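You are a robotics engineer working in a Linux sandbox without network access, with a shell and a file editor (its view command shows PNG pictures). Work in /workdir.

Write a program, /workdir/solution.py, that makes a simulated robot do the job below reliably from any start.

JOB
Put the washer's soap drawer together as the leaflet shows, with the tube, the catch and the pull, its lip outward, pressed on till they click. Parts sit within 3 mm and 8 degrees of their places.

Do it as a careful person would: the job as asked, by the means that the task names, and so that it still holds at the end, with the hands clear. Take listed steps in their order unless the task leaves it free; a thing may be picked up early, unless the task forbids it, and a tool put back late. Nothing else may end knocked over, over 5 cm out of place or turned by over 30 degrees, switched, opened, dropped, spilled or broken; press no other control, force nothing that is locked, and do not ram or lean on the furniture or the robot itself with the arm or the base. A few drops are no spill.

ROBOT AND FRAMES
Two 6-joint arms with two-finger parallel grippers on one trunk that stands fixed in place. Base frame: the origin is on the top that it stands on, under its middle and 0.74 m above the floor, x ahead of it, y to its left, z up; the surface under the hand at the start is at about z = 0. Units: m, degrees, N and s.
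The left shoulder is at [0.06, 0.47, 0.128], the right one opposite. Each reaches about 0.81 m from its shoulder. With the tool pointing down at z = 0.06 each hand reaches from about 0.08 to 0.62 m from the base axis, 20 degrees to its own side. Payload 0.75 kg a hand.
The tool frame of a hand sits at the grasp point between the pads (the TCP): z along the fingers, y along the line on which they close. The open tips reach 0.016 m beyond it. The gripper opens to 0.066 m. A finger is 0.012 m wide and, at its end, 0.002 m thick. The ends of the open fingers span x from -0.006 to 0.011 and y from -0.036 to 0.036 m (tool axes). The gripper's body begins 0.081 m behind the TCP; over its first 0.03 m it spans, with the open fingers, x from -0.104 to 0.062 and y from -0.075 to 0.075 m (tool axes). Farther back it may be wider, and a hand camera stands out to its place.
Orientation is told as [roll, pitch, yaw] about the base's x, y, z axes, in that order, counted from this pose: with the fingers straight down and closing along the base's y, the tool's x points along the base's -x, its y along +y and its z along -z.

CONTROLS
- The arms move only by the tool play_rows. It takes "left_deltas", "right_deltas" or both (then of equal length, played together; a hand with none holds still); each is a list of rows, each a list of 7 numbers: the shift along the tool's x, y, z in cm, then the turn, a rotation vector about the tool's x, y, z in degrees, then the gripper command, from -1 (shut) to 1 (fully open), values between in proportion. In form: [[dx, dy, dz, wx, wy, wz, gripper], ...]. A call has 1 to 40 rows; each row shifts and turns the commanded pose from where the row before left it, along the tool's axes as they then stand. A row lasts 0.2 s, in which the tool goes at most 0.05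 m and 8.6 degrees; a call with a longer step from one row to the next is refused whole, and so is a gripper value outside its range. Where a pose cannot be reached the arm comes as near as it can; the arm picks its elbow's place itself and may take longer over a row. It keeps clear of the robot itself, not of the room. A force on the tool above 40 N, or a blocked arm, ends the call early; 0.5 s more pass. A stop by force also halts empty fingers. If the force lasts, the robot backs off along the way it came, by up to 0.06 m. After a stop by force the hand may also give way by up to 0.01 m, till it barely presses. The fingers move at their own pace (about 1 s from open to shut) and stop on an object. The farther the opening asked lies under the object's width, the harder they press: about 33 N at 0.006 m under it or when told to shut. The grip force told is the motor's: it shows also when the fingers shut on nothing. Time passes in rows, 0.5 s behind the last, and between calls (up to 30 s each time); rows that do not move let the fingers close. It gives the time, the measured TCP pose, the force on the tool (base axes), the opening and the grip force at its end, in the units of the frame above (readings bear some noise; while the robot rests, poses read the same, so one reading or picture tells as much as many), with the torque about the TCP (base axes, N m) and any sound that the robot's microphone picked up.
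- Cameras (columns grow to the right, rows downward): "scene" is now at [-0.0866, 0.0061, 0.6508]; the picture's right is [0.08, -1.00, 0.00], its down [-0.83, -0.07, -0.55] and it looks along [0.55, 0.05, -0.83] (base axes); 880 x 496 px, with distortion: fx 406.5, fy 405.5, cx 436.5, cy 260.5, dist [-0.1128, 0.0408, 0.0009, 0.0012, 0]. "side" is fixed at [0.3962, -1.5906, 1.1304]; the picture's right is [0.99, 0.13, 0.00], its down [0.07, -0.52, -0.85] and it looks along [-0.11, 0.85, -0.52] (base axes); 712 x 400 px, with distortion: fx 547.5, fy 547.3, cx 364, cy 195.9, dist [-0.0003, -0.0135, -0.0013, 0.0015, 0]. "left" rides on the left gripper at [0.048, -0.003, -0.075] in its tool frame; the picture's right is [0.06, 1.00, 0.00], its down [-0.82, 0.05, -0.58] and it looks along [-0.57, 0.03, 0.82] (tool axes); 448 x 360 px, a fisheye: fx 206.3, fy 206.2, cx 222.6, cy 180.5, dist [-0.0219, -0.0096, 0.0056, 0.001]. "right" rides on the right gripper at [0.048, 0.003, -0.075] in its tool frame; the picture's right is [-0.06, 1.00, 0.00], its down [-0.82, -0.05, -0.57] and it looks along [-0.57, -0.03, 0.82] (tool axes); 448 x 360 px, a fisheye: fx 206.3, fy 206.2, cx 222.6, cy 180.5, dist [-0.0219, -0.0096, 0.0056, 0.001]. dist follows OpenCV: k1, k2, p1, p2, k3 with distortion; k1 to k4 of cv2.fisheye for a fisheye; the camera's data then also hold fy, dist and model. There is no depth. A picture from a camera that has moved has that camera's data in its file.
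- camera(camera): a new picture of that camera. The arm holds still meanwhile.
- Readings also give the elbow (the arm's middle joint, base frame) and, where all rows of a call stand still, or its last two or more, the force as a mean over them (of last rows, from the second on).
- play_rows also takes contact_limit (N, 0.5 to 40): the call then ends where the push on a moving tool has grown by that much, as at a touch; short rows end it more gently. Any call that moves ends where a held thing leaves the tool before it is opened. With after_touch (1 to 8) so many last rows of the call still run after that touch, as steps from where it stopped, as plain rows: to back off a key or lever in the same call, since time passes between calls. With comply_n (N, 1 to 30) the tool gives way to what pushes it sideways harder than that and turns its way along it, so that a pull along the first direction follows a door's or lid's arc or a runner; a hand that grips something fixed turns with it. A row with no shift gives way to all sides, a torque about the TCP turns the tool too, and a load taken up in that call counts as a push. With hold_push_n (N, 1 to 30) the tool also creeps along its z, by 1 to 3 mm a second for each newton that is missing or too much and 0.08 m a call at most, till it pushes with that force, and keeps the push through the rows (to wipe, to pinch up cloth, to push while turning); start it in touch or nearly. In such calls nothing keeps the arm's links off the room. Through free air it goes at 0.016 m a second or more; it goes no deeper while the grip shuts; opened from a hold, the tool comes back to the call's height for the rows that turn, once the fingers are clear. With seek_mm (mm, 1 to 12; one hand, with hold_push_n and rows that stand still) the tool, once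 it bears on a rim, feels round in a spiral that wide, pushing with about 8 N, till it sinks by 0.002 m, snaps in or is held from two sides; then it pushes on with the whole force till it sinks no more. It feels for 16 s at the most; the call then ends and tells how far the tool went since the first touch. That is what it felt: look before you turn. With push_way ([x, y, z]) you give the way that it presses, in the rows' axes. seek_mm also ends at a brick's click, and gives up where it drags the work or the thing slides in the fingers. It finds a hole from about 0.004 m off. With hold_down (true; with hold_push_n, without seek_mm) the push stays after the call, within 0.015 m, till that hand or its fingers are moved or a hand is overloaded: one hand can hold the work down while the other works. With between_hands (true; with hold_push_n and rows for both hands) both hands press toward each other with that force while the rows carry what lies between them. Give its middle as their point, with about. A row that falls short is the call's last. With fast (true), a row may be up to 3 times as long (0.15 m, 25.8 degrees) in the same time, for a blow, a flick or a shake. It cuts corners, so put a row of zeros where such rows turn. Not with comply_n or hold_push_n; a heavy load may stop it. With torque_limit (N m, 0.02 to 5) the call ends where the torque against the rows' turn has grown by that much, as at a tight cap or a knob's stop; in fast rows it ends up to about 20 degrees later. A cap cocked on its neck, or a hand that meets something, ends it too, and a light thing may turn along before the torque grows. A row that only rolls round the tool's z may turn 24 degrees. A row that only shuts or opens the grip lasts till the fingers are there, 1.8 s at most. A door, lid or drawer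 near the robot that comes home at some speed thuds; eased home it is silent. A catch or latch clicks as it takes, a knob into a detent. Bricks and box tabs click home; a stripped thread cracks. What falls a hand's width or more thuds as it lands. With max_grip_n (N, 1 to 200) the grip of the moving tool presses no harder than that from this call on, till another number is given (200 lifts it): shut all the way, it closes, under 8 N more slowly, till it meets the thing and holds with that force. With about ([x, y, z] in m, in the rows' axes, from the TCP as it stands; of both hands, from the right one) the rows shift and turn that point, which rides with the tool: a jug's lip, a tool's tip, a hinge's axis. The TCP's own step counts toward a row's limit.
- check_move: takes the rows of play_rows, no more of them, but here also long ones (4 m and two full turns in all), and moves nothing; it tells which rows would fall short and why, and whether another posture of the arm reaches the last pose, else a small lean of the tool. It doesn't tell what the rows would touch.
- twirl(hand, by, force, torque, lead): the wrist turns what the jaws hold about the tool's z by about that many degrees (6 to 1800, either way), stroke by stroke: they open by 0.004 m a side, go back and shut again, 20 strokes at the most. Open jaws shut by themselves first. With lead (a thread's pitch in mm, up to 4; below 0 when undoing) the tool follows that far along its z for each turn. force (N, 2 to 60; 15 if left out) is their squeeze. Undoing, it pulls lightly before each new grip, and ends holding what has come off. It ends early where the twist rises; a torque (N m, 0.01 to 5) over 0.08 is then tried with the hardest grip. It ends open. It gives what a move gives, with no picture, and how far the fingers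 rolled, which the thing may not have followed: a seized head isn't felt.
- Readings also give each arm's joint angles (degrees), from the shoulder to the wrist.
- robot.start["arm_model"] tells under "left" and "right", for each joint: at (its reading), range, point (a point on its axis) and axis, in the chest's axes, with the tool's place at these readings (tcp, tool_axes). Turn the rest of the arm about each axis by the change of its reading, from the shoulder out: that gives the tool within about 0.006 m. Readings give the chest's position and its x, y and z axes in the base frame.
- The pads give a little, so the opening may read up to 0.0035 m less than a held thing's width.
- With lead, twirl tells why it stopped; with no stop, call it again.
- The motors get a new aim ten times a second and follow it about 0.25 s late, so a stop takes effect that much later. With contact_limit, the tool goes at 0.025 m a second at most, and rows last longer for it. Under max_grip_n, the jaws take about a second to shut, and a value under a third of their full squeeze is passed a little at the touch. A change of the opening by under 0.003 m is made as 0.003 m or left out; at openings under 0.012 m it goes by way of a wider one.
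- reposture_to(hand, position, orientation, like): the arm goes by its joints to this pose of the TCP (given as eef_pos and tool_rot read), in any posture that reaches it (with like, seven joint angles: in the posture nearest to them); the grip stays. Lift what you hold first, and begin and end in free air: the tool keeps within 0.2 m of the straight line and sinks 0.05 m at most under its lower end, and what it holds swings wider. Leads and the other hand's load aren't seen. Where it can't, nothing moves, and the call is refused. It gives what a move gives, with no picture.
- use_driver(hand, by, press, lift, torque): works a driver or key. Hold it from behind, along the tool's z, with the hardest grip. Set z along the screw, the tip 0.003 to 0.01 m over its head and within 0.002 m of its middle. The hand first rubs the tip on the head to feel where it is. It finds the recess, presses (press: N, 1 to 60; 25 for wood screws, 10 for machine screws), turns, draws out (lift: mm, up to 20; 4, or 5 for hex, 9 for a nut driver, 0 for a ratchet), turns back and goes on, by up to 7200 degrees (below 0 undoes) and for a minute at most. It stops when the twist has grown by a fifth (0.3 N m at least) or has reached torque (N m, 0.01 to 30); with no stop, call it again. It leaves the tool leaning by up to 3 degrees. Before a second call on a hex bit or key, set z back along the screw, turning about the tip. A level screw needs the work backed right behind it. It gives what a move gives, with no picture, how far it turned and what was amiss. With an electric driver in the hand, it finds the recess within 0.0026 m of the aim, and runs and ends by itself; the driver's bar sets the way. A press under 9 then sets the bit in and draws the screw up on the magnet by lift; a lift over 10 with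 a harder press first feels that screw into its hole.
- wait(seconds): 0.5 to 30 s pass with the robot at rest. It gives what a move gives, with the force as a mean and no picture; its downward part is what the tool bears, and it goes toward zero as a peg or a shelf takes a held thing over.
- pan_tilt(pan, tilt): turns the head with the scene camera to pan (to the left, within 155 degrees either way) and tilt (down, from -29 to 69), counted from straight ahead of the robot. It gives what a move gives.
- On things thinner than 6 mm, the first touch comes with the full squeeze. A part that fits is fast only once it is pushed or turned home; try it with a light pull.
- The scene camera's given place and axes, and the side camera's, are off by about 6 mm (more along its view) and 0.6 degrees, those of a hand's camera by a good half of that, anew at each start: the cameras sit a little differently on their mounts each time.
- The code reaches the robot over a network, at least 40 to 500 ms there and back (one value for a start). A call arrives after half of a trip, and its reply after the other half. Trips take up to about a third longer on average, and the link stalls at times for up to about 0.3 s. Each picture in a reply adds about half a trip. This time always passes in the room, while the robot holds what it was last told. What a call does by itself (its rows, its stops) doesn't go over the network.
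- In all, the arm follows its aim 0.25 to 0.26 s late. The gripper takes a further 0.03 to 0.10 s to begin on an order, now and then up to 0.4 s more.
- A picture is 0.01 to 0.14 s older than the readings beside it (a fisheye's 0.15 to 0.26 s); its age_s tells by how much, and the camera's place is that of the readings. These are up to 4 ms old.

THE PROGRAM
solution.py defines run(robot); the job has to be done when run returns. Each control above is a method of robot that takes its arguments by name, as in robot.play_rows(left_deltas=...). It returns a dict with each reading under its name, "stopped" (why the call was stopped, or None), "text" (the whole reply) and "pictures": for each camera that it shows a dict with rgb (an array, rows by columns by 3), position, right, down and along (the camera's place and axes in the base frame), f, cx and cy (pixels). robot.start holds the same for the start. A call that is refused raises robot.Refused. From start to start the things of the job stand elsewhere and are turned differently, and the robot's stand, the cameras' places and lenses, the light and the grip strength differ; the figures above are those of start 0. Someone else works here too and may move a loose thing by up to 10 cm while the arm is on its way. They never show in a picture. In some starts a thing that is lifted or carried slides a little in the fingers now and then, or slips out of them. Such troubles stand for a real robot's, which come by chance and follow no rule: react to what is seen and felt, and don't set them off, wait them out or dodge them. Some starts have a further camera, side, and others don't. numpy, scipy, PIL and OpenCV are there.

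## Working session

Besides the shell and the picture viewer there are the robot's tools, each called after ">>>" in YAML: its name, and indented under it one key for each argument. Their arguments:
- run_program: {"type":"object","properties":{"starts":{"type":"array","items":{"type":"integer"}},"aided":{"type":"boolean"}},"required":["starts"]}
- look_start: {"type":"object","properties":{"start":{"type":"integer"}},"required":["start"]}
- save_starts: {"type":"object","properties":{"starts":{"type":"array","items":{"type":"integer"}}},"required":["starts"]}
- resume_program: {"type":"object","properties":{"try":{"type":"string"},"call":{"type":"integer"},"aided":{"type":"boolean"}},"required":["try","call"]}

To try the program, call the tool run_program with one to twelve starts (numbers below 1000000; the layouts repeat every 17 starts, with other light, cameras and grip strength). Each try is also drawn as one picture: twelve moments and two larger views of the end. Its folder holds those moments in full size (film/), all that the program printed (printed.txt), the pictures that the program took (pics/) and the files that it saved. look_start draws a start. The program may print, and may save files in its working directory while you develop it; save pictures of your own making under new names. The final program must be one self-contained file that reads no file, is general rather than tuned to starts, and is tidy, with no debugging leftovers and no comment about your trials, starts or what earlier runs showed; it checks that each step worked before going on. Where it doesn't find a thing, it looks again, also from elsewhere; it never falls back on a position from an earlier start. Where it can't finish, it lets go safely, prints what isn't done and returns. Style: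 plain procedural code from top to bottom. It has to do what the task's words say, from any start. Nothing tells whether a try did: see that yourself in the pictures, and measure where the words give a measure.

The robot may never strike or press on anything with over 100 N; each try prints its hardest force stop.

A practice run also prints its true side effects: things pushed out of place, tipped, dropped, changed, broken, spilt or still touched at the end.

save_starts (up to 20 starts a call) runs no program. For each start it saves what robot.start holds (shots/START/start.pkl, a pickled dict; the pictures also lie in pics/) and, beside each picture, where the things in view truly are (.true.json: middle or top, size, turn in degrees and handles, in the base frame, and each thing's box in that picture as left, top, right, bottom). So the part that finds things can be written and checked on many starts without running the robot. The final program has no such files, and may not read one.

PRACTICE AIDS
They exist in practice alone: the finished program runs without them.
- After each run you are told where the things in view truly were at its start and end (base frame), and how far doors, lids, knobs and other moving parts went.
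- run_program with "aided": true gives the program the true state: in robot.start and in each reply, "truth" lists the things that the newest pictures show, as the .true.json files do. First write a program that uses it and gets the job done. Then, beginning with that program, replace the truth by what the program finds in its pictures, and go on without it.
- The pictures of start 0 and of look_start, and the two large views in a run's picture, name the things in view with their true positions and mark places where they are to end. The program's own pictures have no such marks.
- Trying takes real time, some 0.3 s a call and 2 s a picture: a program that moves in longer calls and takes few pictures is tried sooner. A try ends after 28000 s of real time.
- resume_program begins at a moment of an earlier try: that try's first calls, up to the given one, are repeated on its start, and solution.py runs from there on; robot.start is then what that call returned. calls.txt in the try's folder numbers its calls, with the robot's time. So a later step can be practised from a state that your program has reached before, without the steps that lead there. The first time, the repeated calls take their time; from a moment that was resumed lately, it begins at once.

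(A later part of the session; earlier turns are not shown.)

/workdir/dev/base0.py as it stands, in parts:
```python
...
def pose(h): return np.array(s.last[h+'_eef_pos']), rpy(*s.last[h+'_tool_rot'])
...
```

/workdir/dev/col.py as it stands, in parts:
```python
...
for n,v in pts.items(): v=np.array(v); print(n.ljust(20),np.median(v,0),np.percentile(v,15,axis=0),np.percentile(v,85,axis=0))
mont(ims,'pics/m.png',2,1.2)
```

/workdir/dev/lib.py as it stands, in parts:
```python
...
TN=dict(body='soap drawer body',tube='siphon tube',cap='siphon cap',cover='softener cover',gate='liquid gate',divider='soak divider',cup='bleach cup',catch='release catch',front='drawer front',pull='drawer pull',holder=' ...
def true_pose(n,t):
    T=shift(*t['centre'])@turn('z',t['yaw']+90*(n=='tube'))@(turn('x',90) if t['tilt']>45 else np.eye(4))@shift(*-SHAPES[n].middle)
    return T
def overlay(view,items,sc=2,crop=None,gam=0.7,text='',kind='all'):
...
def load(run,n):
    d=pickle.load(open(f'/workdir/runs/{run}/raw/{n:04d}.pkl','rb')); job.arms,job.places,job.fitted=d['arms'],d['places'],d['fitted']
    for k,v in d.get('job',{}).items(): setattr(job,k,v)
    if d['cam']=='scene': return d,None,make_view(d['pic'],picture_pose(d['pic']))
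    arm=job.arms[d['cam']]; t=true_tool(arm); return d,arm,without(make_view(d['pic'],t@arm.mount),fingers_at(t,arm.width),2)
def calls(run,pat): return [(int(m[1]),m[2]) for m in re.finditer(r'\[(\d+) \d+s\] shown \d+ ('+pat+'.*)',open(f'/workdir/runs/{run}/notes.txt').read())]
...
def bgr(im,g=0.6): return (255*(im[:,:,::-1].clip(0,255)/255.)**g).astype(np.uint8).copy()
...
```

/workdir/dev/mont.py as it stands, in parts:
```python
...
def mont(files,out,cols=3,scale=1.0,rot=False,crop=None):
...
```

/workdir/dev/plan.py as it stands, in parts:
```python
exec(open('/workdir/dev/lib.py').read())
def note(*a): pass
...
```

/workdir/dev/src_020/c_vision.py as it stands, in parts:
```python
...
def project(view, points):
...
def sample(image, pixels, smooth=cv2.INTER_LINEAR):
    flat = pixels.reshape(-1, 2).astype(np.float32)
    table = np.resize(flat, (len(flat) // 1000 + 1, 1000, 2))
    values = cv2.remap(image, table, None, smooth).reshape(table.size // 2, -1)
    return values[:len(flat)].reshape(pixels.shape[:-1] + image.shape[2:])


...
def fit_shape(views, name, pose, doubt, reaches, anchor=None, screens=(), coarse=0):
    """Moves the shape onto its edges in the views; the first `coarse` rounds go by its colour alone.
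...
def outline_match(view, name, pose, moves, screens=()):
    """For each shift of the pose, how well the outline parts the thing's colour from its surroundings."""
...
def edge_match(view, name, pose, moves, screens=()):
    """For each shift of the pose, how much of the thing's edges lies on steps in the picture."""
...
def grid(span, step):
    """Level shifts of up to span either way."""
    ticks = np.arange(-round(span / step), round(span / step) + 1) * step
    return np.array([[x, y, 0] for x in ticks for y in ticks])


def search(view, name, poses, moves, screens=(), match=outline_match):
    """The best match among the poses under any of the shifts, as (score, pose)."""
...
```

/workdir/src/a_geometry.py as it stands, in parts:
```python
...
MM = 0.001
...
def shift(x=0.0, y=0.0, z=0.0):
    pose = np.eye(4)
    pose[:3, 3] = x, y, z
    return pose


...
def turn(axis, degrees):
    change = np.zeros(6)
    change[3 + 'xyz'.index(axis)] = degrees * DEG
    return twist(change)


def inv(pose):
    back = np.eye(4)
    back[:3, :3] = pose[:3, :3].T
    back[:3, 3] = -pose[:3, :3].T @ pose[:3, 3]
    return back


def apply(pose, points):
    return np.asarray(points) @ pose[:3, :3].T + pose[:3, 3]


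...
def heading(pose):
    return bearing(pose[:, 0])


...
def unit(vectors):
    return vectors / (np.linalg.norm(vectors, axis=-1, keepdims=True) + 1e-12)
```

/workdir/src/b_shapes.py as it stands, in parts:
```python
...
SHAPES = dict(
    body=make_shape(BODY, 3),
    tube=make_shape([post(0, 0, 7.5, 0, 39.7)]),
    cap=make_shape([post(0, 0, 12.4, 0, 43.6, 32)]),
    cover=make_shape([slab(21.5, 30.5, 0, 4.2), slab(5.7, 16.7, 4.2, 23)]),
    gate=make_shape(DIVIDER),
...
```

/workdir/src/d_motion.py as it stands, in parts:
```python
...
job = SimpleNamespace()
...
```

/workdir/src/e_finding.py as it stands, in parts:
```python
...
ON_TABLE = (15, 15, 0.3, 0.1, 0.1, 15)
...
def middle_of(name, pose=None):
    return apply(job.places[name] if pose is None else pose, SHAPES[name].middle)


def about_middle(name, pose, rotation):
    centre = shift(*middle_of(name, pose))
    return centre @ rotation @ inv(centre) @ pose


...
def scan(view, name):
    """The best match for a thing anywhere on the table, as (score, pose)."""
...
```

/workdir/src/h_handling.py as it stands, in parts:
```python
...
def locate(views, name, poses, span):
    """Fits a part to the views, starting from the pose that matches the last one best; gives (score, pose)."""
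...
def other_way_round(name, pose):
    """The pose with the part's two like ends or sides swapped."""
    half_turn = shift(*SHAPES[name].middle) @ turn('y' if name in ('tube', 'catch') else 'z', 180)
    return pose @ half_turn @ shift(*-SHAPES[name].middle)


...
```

```bash
cd /workdir; cat > dev/t.py <<'E'
exec(open('/workdir/dev/lib.py').read())
def note(*a): pass
ims=[]
for name in ('tube','catch','pull'):
  for run in ('021_start0','021_start3','021_start8','021_start12'):
    ns=sorted({n for n,_ in calls(run,'sight '+name)})[:2]
    if not ns: continue
    for n in ns:
        d,arm,v=load(run,n); T=true_pose(name,d['truth'][TN[name]])
        c=project(v,middle_of(name)); h=45 if name!='pull' else 110
        im=bgr(cv2.getRectSubPix(d['pic']['rgb'],(2*h,2*h),tuple(map(float,c))))[::-1,::-1].copy(); im=cv2.resize(im,(240,240),interpolation=cv2.INTER_CUBIC)
        cv2.putText(im,f'{run[4:]} {n}',(2,12),0,0.45,(0,255,255)); ims.append(im)
  while len(ims)%8: ims.append(np.zeros_like(ims[0]))
mont(ims,'pics/m.png',8)
E
python dev/t.py; for r in runs/021_start{0,3,8,12}; do for n in tube catch pull; do grep -h "locate $n" $r/notes.txt | head -3 | sed 's/  */ /g'; done; done; grep "opening" runs/021_start3/notes.txt
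```

```text
[56 136s] locate tube [-0.41 -1.15 0.07] [412.39 -49.53 7.57] 149.04 [0.85 0.54]
[56 136s] locate tube [ 6.26 13.71 -7.51] [419.06 -34.67 -0.01] -8.16 [0.42 0.35]
[58 139s] locate tube [ 0.62 -0.97 1.15] [413.01 -50.5 8.72] 149.87 [0.82 0.61 0.79 0.6 ]
[483 803s] locate catch [-0.62 -2.02 -0.23] [280.83 -65.34 7.07] 118.39 [0.76 0.86]
[483 803s] locate catch [ 8.19 2.29 -7.32] [289.64 -61.03 -0.02] 117.52 [0.69 0.69]
[485 806s] locate catch [ 0.03 -0.41 0.53] [280.86 -65.75 7.6 ] 118.10 [0.75 0.86 0.79 0.9 ]
[626 1027s] locate pull [ 7.99 6.17 -0.33] [375.61 443.91 -0.33] 52.35 [0.59 0.71]
[628 1031s] locate pull [-0.74 0.46 1.7 ] [374.86 444.36 1.37] 52.37 [0.58 0.69 0.67 0.78]
[628 1031s] locate pull [ 5.36 -3.61 0.67] [380.96 440.3 0.34] -127.58 [0.99 0.84 0.81 0.76]
[68 149s] locate tube [-11.02 11.54 7.35] [ 173.89 -167.65 7.35] 52.88 [0.83 0.64]
[68 149s] locate tube [-10.86 -10.02 -0.01] [ 174.05 -189.21 -0.01] 3.61 [0.19 0.47]
[71 160s] locate tube [ 3.95 -5.1 0.24] [ 177.84 -172.75 7.59] 53.92 [0.42 0.64]
[56 126s] locate tube [-1.9 -0.18 0.03] [ 240.52 -202.59 7.53] 51.32 [0.98 0.5 ]
[56 126s] locate tube [ 10.43 -30.31 -7.51] [ 252.85 -232.72 -0. ] -0.52 [0.26 0.3 ]
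[59 136s] locate tube [-6.04 3.35 -0.08] [ 234.48 -199.24 7.45] 48.43 [0.78 0.72]
[386 694s] locate catch [-6.94 1.22 7.02] [ 363.92 -156.65 7.02] 72.33 [0.86 0.94]
[386 694s] locate catch [ 2.86 -1.85 -0.01] [ 373.73 -159.72 -0.02] 73.80 [0.43 0.59]
[388 700s] locate catch [ 0.96 1.05 -1.62] [ 364.89 -155.6 5.4 ] 71.58 [0.87 0.92 0.89 0.9 ]
[522 941s] locate pull [1.33 5.03 0.01] [ 32.16 140.76 -0. ] 39.37 [0.98 0.9 ]
[524 947s] locate pull [-0.14 0.09 0.78] [ 32.02 140.86 0.78] 39.37 [0.98 0.9 1. 0.94]
[524 947s] locate pull [ 0.32 -0.24 0.48] [ 32.48 140.53 0.48] -140.87 [0.15 0.39 0.57 0.39]
[56 138s] locate tube [-2.42 -4.39 0.01] [ 259.79 -116.49 7.5 ] 147.91 [0.74 0.63]
[56 138s] locate tube [ 6.35 9.57 -7.52] [ 268.56 -102.53 -0.02] -0.21 [0.55 0.44]
[59 148s] locate tube [-0.42 1.77 -0.07] [ 259.36 -114.71 7.43] 145.02 [0.62 0.64]
[520 970s] locate catch [-2.98 -5.18 -0.29] [ 245.84 -207.14 7.01] 89.05 [0.7 0.95]
[520 970s] locate catch [ 4.64 -8.16 -7.3 ] [ 253.46 -210.13 0. ] 89.04 [0.4 0.74]
[523 981s] locate catch [-0.25 1.58 -0.74] [ 245.6 -205.56 6.27] 82.81 [0.71 0.81]
[640 1198s] locate pull [ 6.17 5.2 -0.43] [390.09 407.43 -0.45] 137.21 [0.94 0.74]
[642 1206s] locate pull [-2.25 -2.11 0.21] [387.84 405.31 -0.24] 136.91 [0.26 0.54 0.59 0.51]
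[642 1206s] locate pull [2.34 3.3 0.54] [392.43 410.72 0.09] -42.96 [0.8 0.73 0.61 0.64]
[71 160s] opening tube True 0.43 26.49 TRUE reversed -1.00
[85 189s] opening tube False 0.37 35.33 TRUE reversed 0.00
[109 233s] opening tube False 0.31 33.73 TRUE reversed 1.00
```

View /workdir/pics/m.png

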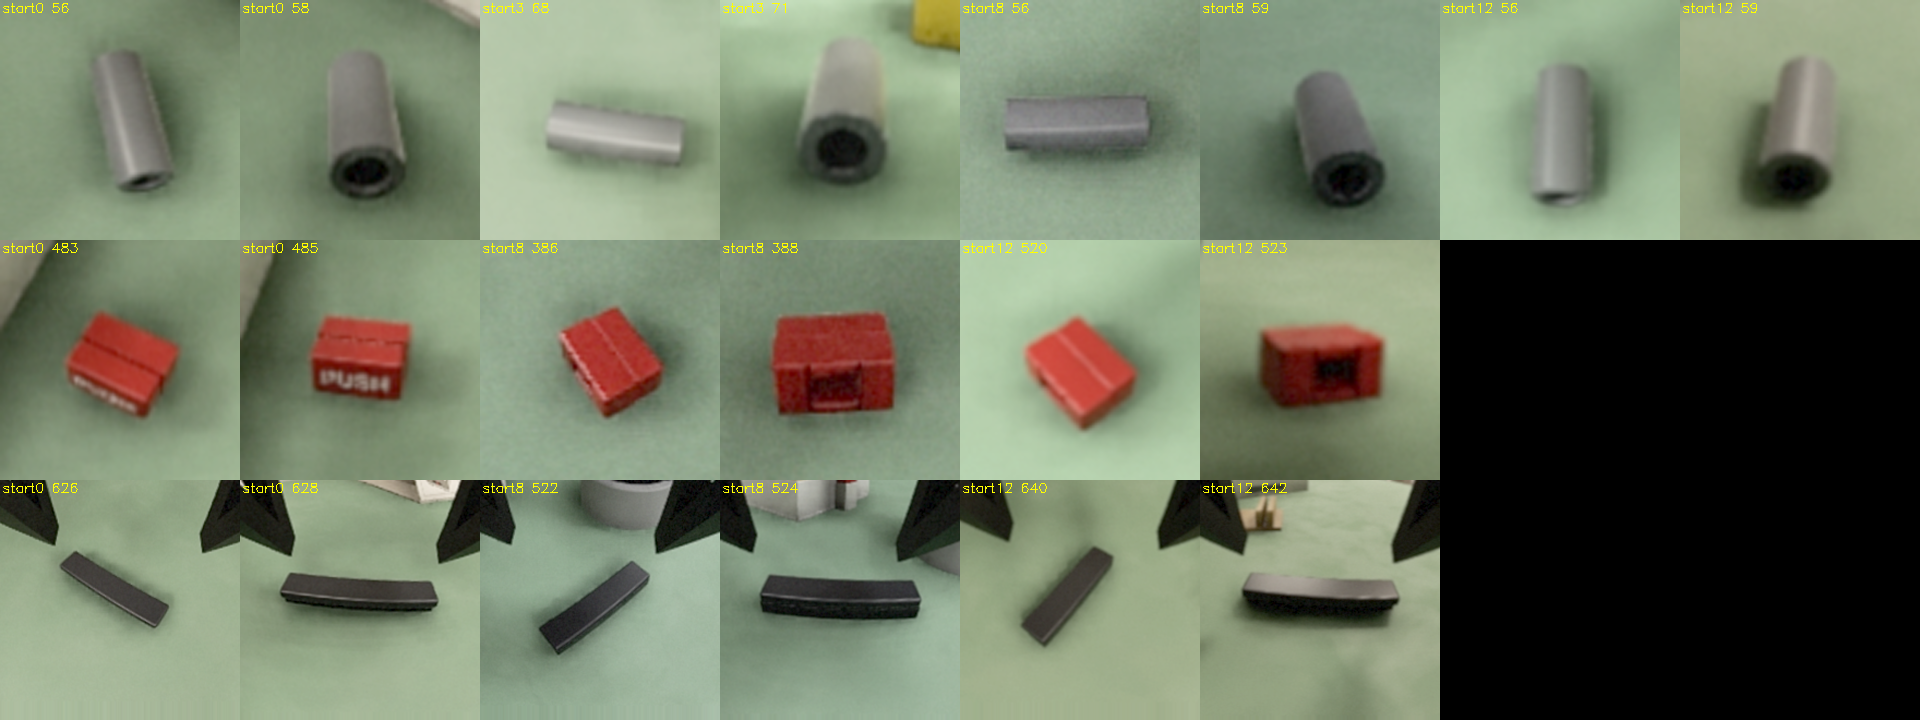

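```bash
cd /workdir; cat > dev/t.py <<'E'
exec(open('/workdir/dev/lib.py').read())
def note(*a): pass
still=np.zeros((1,3))
def one(v,name,pose,span=0.012):
    out=[]
    for match,coarse in ((outline_match,2),(edge_match,0)):
        p=search(v,name,[about_middle(name,pose,turn('z',a)) for a in (-3,0,3)],grid(span,MM),match=match)[1]
        p=fit_shape([v],name,p,ON_TABLE,(4,3),coarse=coarse)[0]
        p,f=fit_shape([v],name,p,(5,5,1,.4,.4,8),(4,3,2,2))
        out.append((outline_match(v,name,p,still)[0],edge_match(v,name,p,still)[0],f,p))
    return max(out,key=lambda o:o[1])
for run in ('020_start1','020_start13','021_start0','021_start8','021_start12'):
    ns=sorted({n for n,_ in calls(run,'sight pull')})
    T=load(run,ns[-1])[0]['places']['pull']
    for n in ns:
        d,arm,v=load(run,n)
        e=unit(apply(inv(T),v.pose[:3,3]))
        a=one(v,'pull',T); b=one(v,'pull',other_way_round('pull',T))
        print(run,n,'eye',e,'right',np.array(a[:3]),'wrong',np.array(b[:3]),'diff',np.array(a[:3])-b[:3])
for run in ('020_start1','020_start13','021_start0','021_start8','021_start12'):
    for n in sorted({n for n,_ in calls(run,'sight catch')})[:4]:
        d,arm,v=load(run,n); T=one(v,'catch',job.places['catch'],0.02)[3]
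        e=unit(apply(inv(T),v.pose[:3,3])-SHAPES['catch'].middle)
        if abs(e[2])<0.3: continue
        face=T@shift(z=0.0197*(e[2]>0)); pts=np.array([[x,y,0] for x in range(-8,9) for y in range(-3,4)])*MM
        c=sample(v.rgb,project(v,apply(face,pts)))
        w=run.startswith('021') and (true_pose('catch',d['truth'][TN['catch']])[:3,2]@T[:3,2])
        print(run,n,e,'top' if e[2]*(w or 1)>0 else 'bottom',c.mean(0),round(c[:,1].mean()/c[:,0].mean(),2),round(np.percentile(c[:,1],85)/np.percentile(c[:,0],85),2))
E
python dev/t.py; grep -h "scan" runs/021_start3/notes.txt | head -30 | tr '\n' ' '
```

```text
020_start1 214 eye [ 0.02 -0.35  0.94] right [1.   0.81 0.99] wrong [0.59 0.69 0.84] diff [0.41 0.12 0.15]
020_start1 216 eye [ 0.32 -0.01  0.95] right [0.73 0.83 1.  ] wrong [0.73 0.83 1.  ] diff [ 0. -0.  0.]
020_start13 172 eye [-0.09  0.27  0.96] right [1.  0.9 1. ] wrong [0.96 0.78 0.69] diff [0.04 0.12 0.31]
020_start13 174 eye [-0.32 -0.01  0.95] right [1.   0.98 1.  ] wrong [1.   0.98 1.  ] diff [0. 0. 0.]
021_start0 626 eye [ 0.28 -0.38  0.88] right [1.   0.88 0.99] wrong [0.6  0.72 0.86] diff [0.4  0.16 0.13]
021_start0 628 eye [ 0.   -0.74  0.67] right [0.79 0.75 0.7 ] wrong [0.74 0.81 0.86] diff [ 0.05 -0.06 -0.17]
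021_start0 630 eye [-0.01 -0.38  0.93] right [1.   0.91 0.99] wrong [0.6  0.72 0.84] diff [0.4  0.19 0.15]
021_start0 632 eye [ 0.32 -0.01  0.95] right [0.82 0.88 1.  ] wrong [0.82 0.88 1.  ] diff [0. 0. 0.]
021_start8 522 eye [0.3  0.27 0.91] right [0.98 0.9  1.  ] wrong [0.9  0.73 0.74] diff [0.08 0.17 0.26]
021_start8 524 eye [0.02 0.72 0.69] right [1.   0.93 1.  ] wrong [0.58 0.55 0.59] diff [0.42 0.38 0.41]
021_start8 526 eye [-0.01  0.36  0.93] right [1.   0.95 0.99] wrong [0.76 0.72 0.79] diff [0.24 0.23 0.21]
021_start8 528 eye [0.45 0.   0.89] right [0.88 0.79 0.94] wrong [0.81 0.78 0.96] diff [ 0.08  0.01 -0.02]
021_start12 640 eye [0.35 0.24 0.9 ] right [0.93 0.74 0.96] wrong [0.79 0.72 0.53] diff [0.14 0.01 0.43]
021_start12 642 eye [-0.01 -0.76  0.65] right [0.08 0.6  0.52] wrong [0.62 0.65 0.61] diff [-0.54 -0.05 -0.09]
021_start12 645 eye [-0.    0.32  0.95] right [1.   0.88 0.96] wrong [0.87 0.68 0.61] diff [0.13 0.2  0.35]
021_start12 647 eye [ 0.34 -0.    0.94] right [0.75 0.73 0.96] wrong [0.75 0.73 0.97] diff [-0.   -0.   -0.01]
020_start1 293 [ 0.07 -0.36  0.93] top [203.98 120.82 112.61] 0.59 0.76
020_start1 295 [ 0.33 -0.04  0.94] top [181.62 108.95  98.85] 0.6 0.77
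021_start0 483 [-0.2   0.9  -0.38] top [90.29 52.75 42.1 ] 0.58 0.69
021_start0 485 [-0.16  0.66 -0.73] top [77.02 46.72 38.71] 0.61 0.73
021_start8 386 [-0.38  0.22  0.9 ] bottom [132.81  21.36  17.22] 0.16 0.2
021_start8 388 [-0.    0.64 -0.76] bottom [37.74  2.97  2.67] 0.08 0.1
021_start8 392 [ 0.05  0.95 -0.32] bottom [79.26 24.09 19.93] 0.3 0.41
021_start12 523 [ 0.35  0.31 -0.89] bottom [24.18  1.66  1.1 ] 0.07 0.08
021_start12 528 [-0.04  0.52  0.85] top [60.06 44.22 31.62] 0.74 0.88
[4 8s] scan holder 0.29 [4 8s] scan front 0.95 [4 8s] scan cup 0.86 [4 8s] scan cover 0.90 [4 8s] scan cap 0.75 [4 8s] scan catch 0.66 [4 8s] scan pull 0.88 [4 8s] scan tube 0.75 [6 20s] scan holder 0.33 [8 23s] scan holder 0.32 [33 69s] scan holder 0.29 [33 69s] scan front 0.94 [33 69s] scan cup 0.87 [33 69s] scan cover 0.90 [33 69s] scan cap 0.77 [33 69s] scan catch 0.60 [33 69s] scan pull 0.88 [33 69s] scan tube 0.74 [35 83s] scan holder 0.32 [37 85s] scan holder 0.32 [62 130s] scan holder 0.29 [62 130s] scan front 0.95 [62 130s] scan cup 0.86 [62 130s] scan cover 0.91 [62 130s] scan cap 0.79 [62 130s] scan catch 0.62 [62 130s] scan pull 0.89 [62 130s] scan tube 0.73 [64 142s] scan holder 0.32 [66 144s] scan holder 0.32 
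```

```bash
cd /workdir; cat > dev/t.py <<'E'
exec(open('/workdir/dev/lib.py').read())
def note(*a): pass
ims=[]
for run in ('021_start3','021_start0','021_start8','021_start12'):
    n=calls(run,'survey')[0][0]; d,_,v=load(run,n)
    s,p=scan(v,'holder'); print(run,s,p[:3,3],heading(p),d['truth']['divider holder']['centre'],d['truth']['divider holder']['yaw'])
    c=project(v,p[:3,3]); cr=(c[0]-50,c[1]-50,c[0]+50,c[1]+35)
    ims.append(overlay(v,[('holder',p)],4.5,cr,kind='outline')[:380,:450])
for run,ns in (('021_start12',(283,285)),('021_start8',(223,225))):
    for n in ns:
        d,arm,v=load(run,n); T=job.places['cover']; c=project(v,middle_of('cover'))
        ims.append(overlay(v,[('cover',T)],3.5,(c[0]-64,c[1]-54,c[0]+64,c[1]+54)))
for run in ('021_start12','021_start8'):
    for n in [n for n,_ in calls(run,'sight cover')][-2:]:
        d,arm,v=load(run,n); T=locate([v],'cover',[job.places['cover']],0.02)[1]; c=project(v,middle_of('cover',T))
        ims.append(overlay(v,[('cover',T)],2.8,(max(0,c[0]-80),max(0,c[1]-68),c[0]+80,c[1]+68)))
mont(ims,'pics/m.png',4)
E
python dev/t.py
```

```text
021_start3 0.2935118501892556 [0.38 0.12 0.  ] 81.23996379029505 [0.372, 0.126, 0.011] -99.0
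021_start0 0.3941925751035989 [0.37 0.25 0.  ] 58.61110732636611 [0.372, 0.246, 0.011] -122.0
021_start8 0.7133802583423634 [ 0.28  0.2  -0.  ] 110.42888349612988 [0.275, 0.186, 0.011] -70.0
021_start12 0.3718991506162226 [0.38 0.25 0.  ] 54.18485624520076 [0.377, 0.249, 0.011] -126.0
```

View /workdir/pics/m.png

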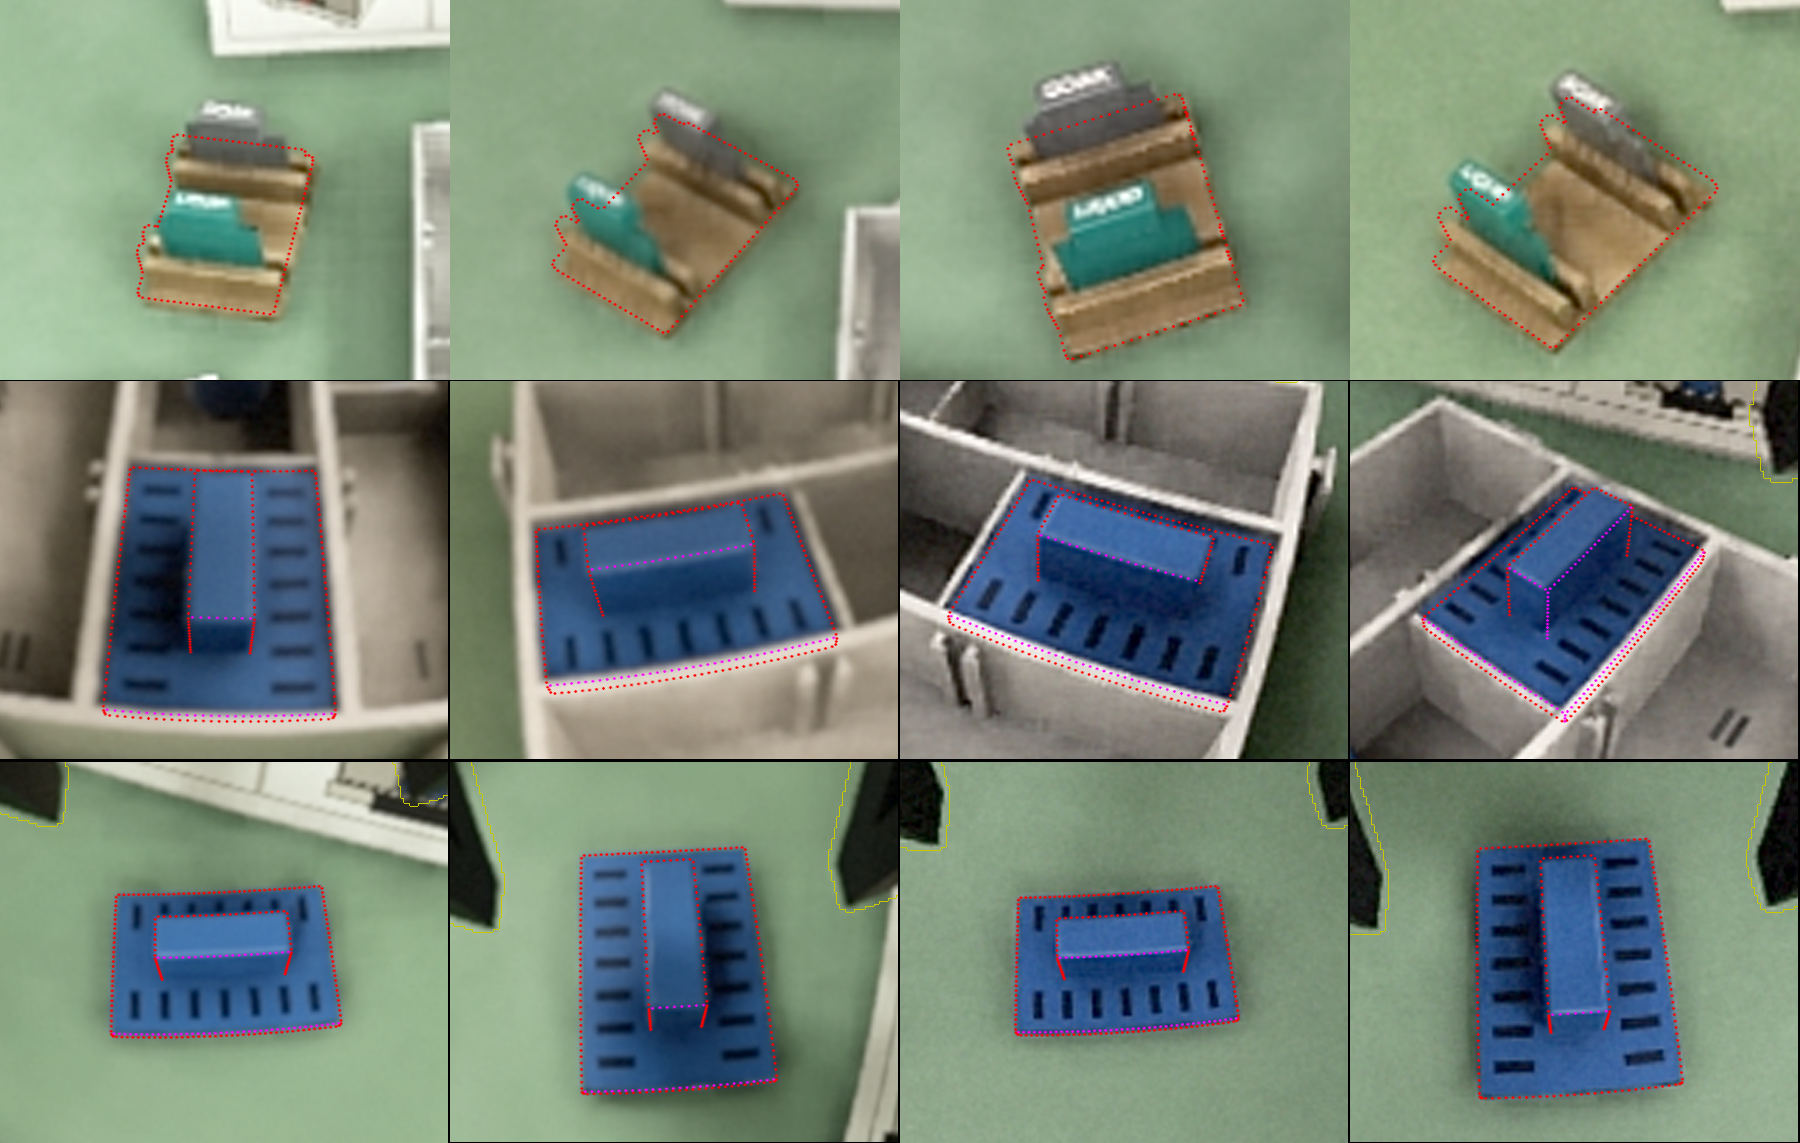

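```bash
cd /workdir && wc -l src/* && cat build.sh && cat src/a_geometry.py src/b_shapes.py
```

```text
   92 src/a_geometry.py
  111 src/b_shapes.py
  236 src/c_vision.py
  298 src/d_motion.py
  156 src/e_finding.py
  122 src/f_calibration.py
  178 src/g_planning.py
  257 src/h_handling.py
  124 src/i_fitting.py
   76 src/y_task.py
   70 src/z_debug.py
 1720 total
#!/bin/bash
# build.sh [final]
cd /workdir
if [ "$1" = final ]; then cat src/[a-y]_*.py | grep -v '#DBG' | sed 's/#FINAL //' | python -c "import sys;print(sys.stdin.read().rstrip())" > solution.py; else cat src/[a-z]_*.py > solution.py; fi
python -c "import ast;ast.parse(open('solution.py').read())" && wc -l solution.py
"""Assembles the washer's soap drawer in the order of its leaflet.

The head camera finds the parts, the hand cameras measure them by fitting their shapes to the
pictures, and every part is looked at again once it is in its place.
Lengths are in metres, except in the shape tables (millimetres). Poses are 4 x 4 matrices.
"""
from types import SimpleNamespace

import cv2
import numpy as np
from scipy.optimize import least_squares
from scipy.spatial import ConvexHull
from scipy.spatial.transform import Rotation

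MM = 0.001
DEG = np.pi / 180
HANDS = ('left', 'right')
UP = np.array([0.0, 0.0, 1.0])


# ---------------------------------------------------------------- poses

def shift(x=0.0, y=0.0, z=0.0):
    pose = np.eye(4)
    pose[:3, 3] = x, y, z
    return pose


def twist(change):
    """The pose with this shift (first three numbers) and rotation vector (last three)."""
    pose = shift(*change[:3])
    pose[:3, :3] = cv2.Rodrigues(np.array(change[3:], float))[0]
    return pose


def untwist(pose):
    return np.r_[pose[:3, 3], Rotation.from_matrix(pose[:3, :3]).as_rotvec()]


def turn(axis, degrees):
    change = np.zeros(6)
    change[3 + 'xyz'.index(axis)] = degrees * DEG
    return twist(change)


def inv(pose):
    back = np.eye(4)
    back[:3, :3] = pose[:3, :3].T
    back[:3, 3] = -pose[:3, :3].T @ pose[:3, 3]
    return back


def apply(pose, points):
    return np.asarray(points) @ pose[:3, :3].T + pose[:3, 3]


def place_of(pose):
    return shift(*pose[:3, 3])


def rotation_of(pose):
    return inv(place_of(pose)) @ pose


def spun(pose, degrees):
    """The pose turned about the vertical through its own origin."""
    return place_of(pose) @ turn('z', degrees) @ rotation_of(pose)


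def bearing(vector):
    return np.arctan2(vector[1], vector[0]) / DEG


def heading(pose):
    return bearing(pose[:, 0])


def between(start, end, share):
    spin = untwist(inv(start) @ end)[3:] * share
    return shift(*((end - start)[:3, 3] * share)) @ start @ twist([0, 0, 0, *spin])


def gap(a, b):
    """Distance and angle (degrees) between two poses."""
    change = untwist(inv(a) @ b)
    return np.linalg.norm(change[:3]), np.linalg.norm(change[3:]) / DEG


def unit(vectors):
    return vectors / (np.linalg.norm(vectors, axis=-1, keepdims=True) + 1e-12)


# ---------------------------------------------------------------- shapes

def box(x0, x1, y0, y1, z0, z1):
    return np.array([[x, y, z] for x in (x0, x1) for y in (y0, y1) for z in (z0, z1)]) * MM


def slab(half_x, half_y, z0, z1):
    return box(-half_x, half_x, -half_y, half_y, z0, z1)


def post(x, y, radius, z0, z1, sides=24):
    angles = np.arange(sides) * 2 * np.pi / sides
    return np.array([[x + radius * np.cos(a), y + radius * np.sin(a), z] for z in (z0, z1) for a in angles]) * MM


def walls(half_x, half_y, height):
    x, y = half_x - 3, half_y - 3
    return [box(-half_x, -x, -half_y, half_y, 0, height), box(x, half_x, -half_y, half_y, 0, height),
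            box(-x, x, -half_y, -y, 0, height), box(-x, x, y, half_y, 0, height), slab(x, y, 0, 3)]


def mirrored(solids, axis):
    flip = np.where(np.arange(3) == 'xyz'.index(axis), -1, 1)
    return solids + [solid * flip for solid in solids]


def distance_to(shape, points):
    """How far each point is outside the shape; a lower bound near corners, negative inside."""
    return np.min([(points @ faces[:, :3].T + faces[:, 3]).max(1) for faces in shape.faces], 0)


def make_shape(solids, step=1.5):
    """A union of convex solids, with points along its edges and the two faces that meet at each."""
    shape = SimpleNamespace(solids=solids, faces=[], wires=[], step=step * MM)
    rows = []
    for corners in solids:
        hull = ConvexHull(corners)
        faces = hull.equations
        shape.faces.append(faces[np.unique(faces.round(5) + 0.0, axis=0, return_index=True)[1]])
        wire = [corners]
        for i, neighbours in enumerate(hull.neighbors):
            for k, j in enumerate(neighbours):
                if j > i and faces[i, :3] @ faces[j, :3] < 0.9995:
                    a, b = corners[np.delete(hull.simplices[i], k)]
                    count = max(1, round(np.linalg.norm(b - a) / shape.step))
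                    points = a + np.outer((np.arange(count) + 0.5) / count, b - a)
                    wire.append(points)
                    rows += [[p, (b - a) / count, faces[i, :3], faces[j, :3]] for p in points]
        shape.wires.append(np.vstack(wire))
    point, along, one, other = np.array(rows).transpose(1, 0, 2)
    cosine = (one * other).sum(1, keepdims=True)
    off_one, off_other = unit(other - cosine * one), unit(one - cosine * other)
    probes = (one - off_one, other - off_other, one + other, 2 * off_one - one / 5, 2 * off_other - other / 5)
    real = np.all([distance_to(shape, point + 0.2 * MM * probe) > 0 for probe in probes], 0)
    shape.point, shape.along = point[real], along[real]
    shape.normal = np.stack([one, other], 1)[real]
    shape.inward = -np.stack([off_one, off_other], 1)[real]
    shape.corners = np.vstack(solids)
    shape.middle = (shape.corners.min(0) + shape.corners.max(0)) / 2
    return shape


def blocks_sight(shape, eye, points, depth=1.0):
    """Whether the shape cuts the rays from the eye through the points, up to depth times their length."""
    blocked = np.zeros(len(points), bool)
    for faces in shape.faces:
        slope = (points - eye) @ faces[:, :3].T
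        share = -(faces[:, :3] @ eye + faces[:, 3]) / np.where(np.abs(slope) < 1e-12, 1e-12, slope)
        enter = np.where(slope < 0, share, 0).max(1).clip(0)
        blocked |= enter < np.where(slope >= 0, share, depth).min(1).clip(None, depth)
    return blocked


# The body's y points to its rear; the front's and the pull's y point away from their show side.
BODY = (walls(78.1, 80, 44)
        + mirrored([box(22.7, 25.7, -77, 77, 0, 44), box(48.3, 52.1, -84.5, -80, 0, 40),
                    box(42.2, 58.2, -87, -84.5, 0, 40)], 'x')
        + [box(-22.7, 22.7, -13.6, -11.6, 0, 42), box(25.7, 75.1, 25.6, 27.6, 0, 27),
           box(-13, 13, 80, 96.3, 0, 34), box(-4.4, 4.4, 85.5, 91.5, 34, 44)])
DIVIDER = [slab(23.5, 1.7, 0, 42), slab(14.9, 5.7, 42, 55.5)]
SHAPES = dict(
    body=make_shape(BODY, 3),
    tube=make_shape([post(0, 0, 7.5, 0, 39.7)]),
    cap=make_shape([post(0, 0, 12.4, 0, 43.6, 32)]),
    cover=make_shape([slab(21.5, 30.5, 0, 4.2), slab(5.7, 16.7, 4.2, 23)]),
    gate=make_shape(DIVIDER),
    divider=make_shape(DIVIDER),
    cup=make_shape(walls(23.5, 23.5, 53.7), 2),
    catch=make_shape([slab(12.9, 7.3, 0, 19.7)]),
    front=make_shape([slab(84.4, 6.9, 0, 56)] + mirrored([post(24.2, 0, 2.5, 56, 63, 12)], 'x'), 3),
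    pull=make_shape([box(-42, 42, -6.7, 6.7, 0, 8), box(-42, 42, -12.6, 6.7, 8, 13.5)], 2),
    holder=make_shape([slab(32, 45, 0, 5)] + mirrored([box(-32, 32, 19, 24.5, 5, 22),
                                                       box(-32, 32, 29.5, 35, 5, 22)], 'y'), 3),
    leaflet=make_shape([np.vstack([box(-210, 210, 0, 6, 0, 1), box(-210, 210, 134, 190, 264, 265),
                                   box(-210, 210, 189, 190, 0, 1)])], 10),
)
COLOURS = dict(body='plain', tube='plain', cap='blue', cover='blue', gate='teal', divider='plain', cup='yellow',
               catch='red', front='plain', pull='black', holder='wood', leaflet='any')

# One finger in the tool's frame, shut; its tip is at z = 16 and its middle at x = FINGER_X.
FINGER_X = 3.0
FINGER = [np.array([[FINGER_X + side * x, y, z] for side in (-1, 1) for x, y, z in
                    ((4.83, 0.18, 16), (4.83, 2.0, 16), (28.8, 6.76, -53), (19.2, 31.1, -53))]) * MM,
          box(14, 31, 7, 33, -62, -46), box(-30, 22, 3, 45, -85, -53)]
FINGERS = {side: make_shape([solid * [1, side, 1] for solid in FINGER], 3) for side in (-1, 1)}
PALM = make_shape([box(-30, 30, -75, 75, -112, -81), box(-104, -30, -25, 25, -140, -81),
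                   box(30, 64, -16, 16, -112, -66), box(-45, 45, -35, 35, -230, -112)], 10)
STAND = make_shape([post(0, 0, 50, 0, 110, 12), np.vstack([post(0, 0, 30, 110, 111, 12), post(-90, 0, 30, 449, 450, 12)])]
                   + mirrored([post(60, 470, 105, 0, 25, 12), post(60, 470, 65, 25, 170, 12), box(-95, 60, 420, 520, 0, 70)], 'y'), 15)
```

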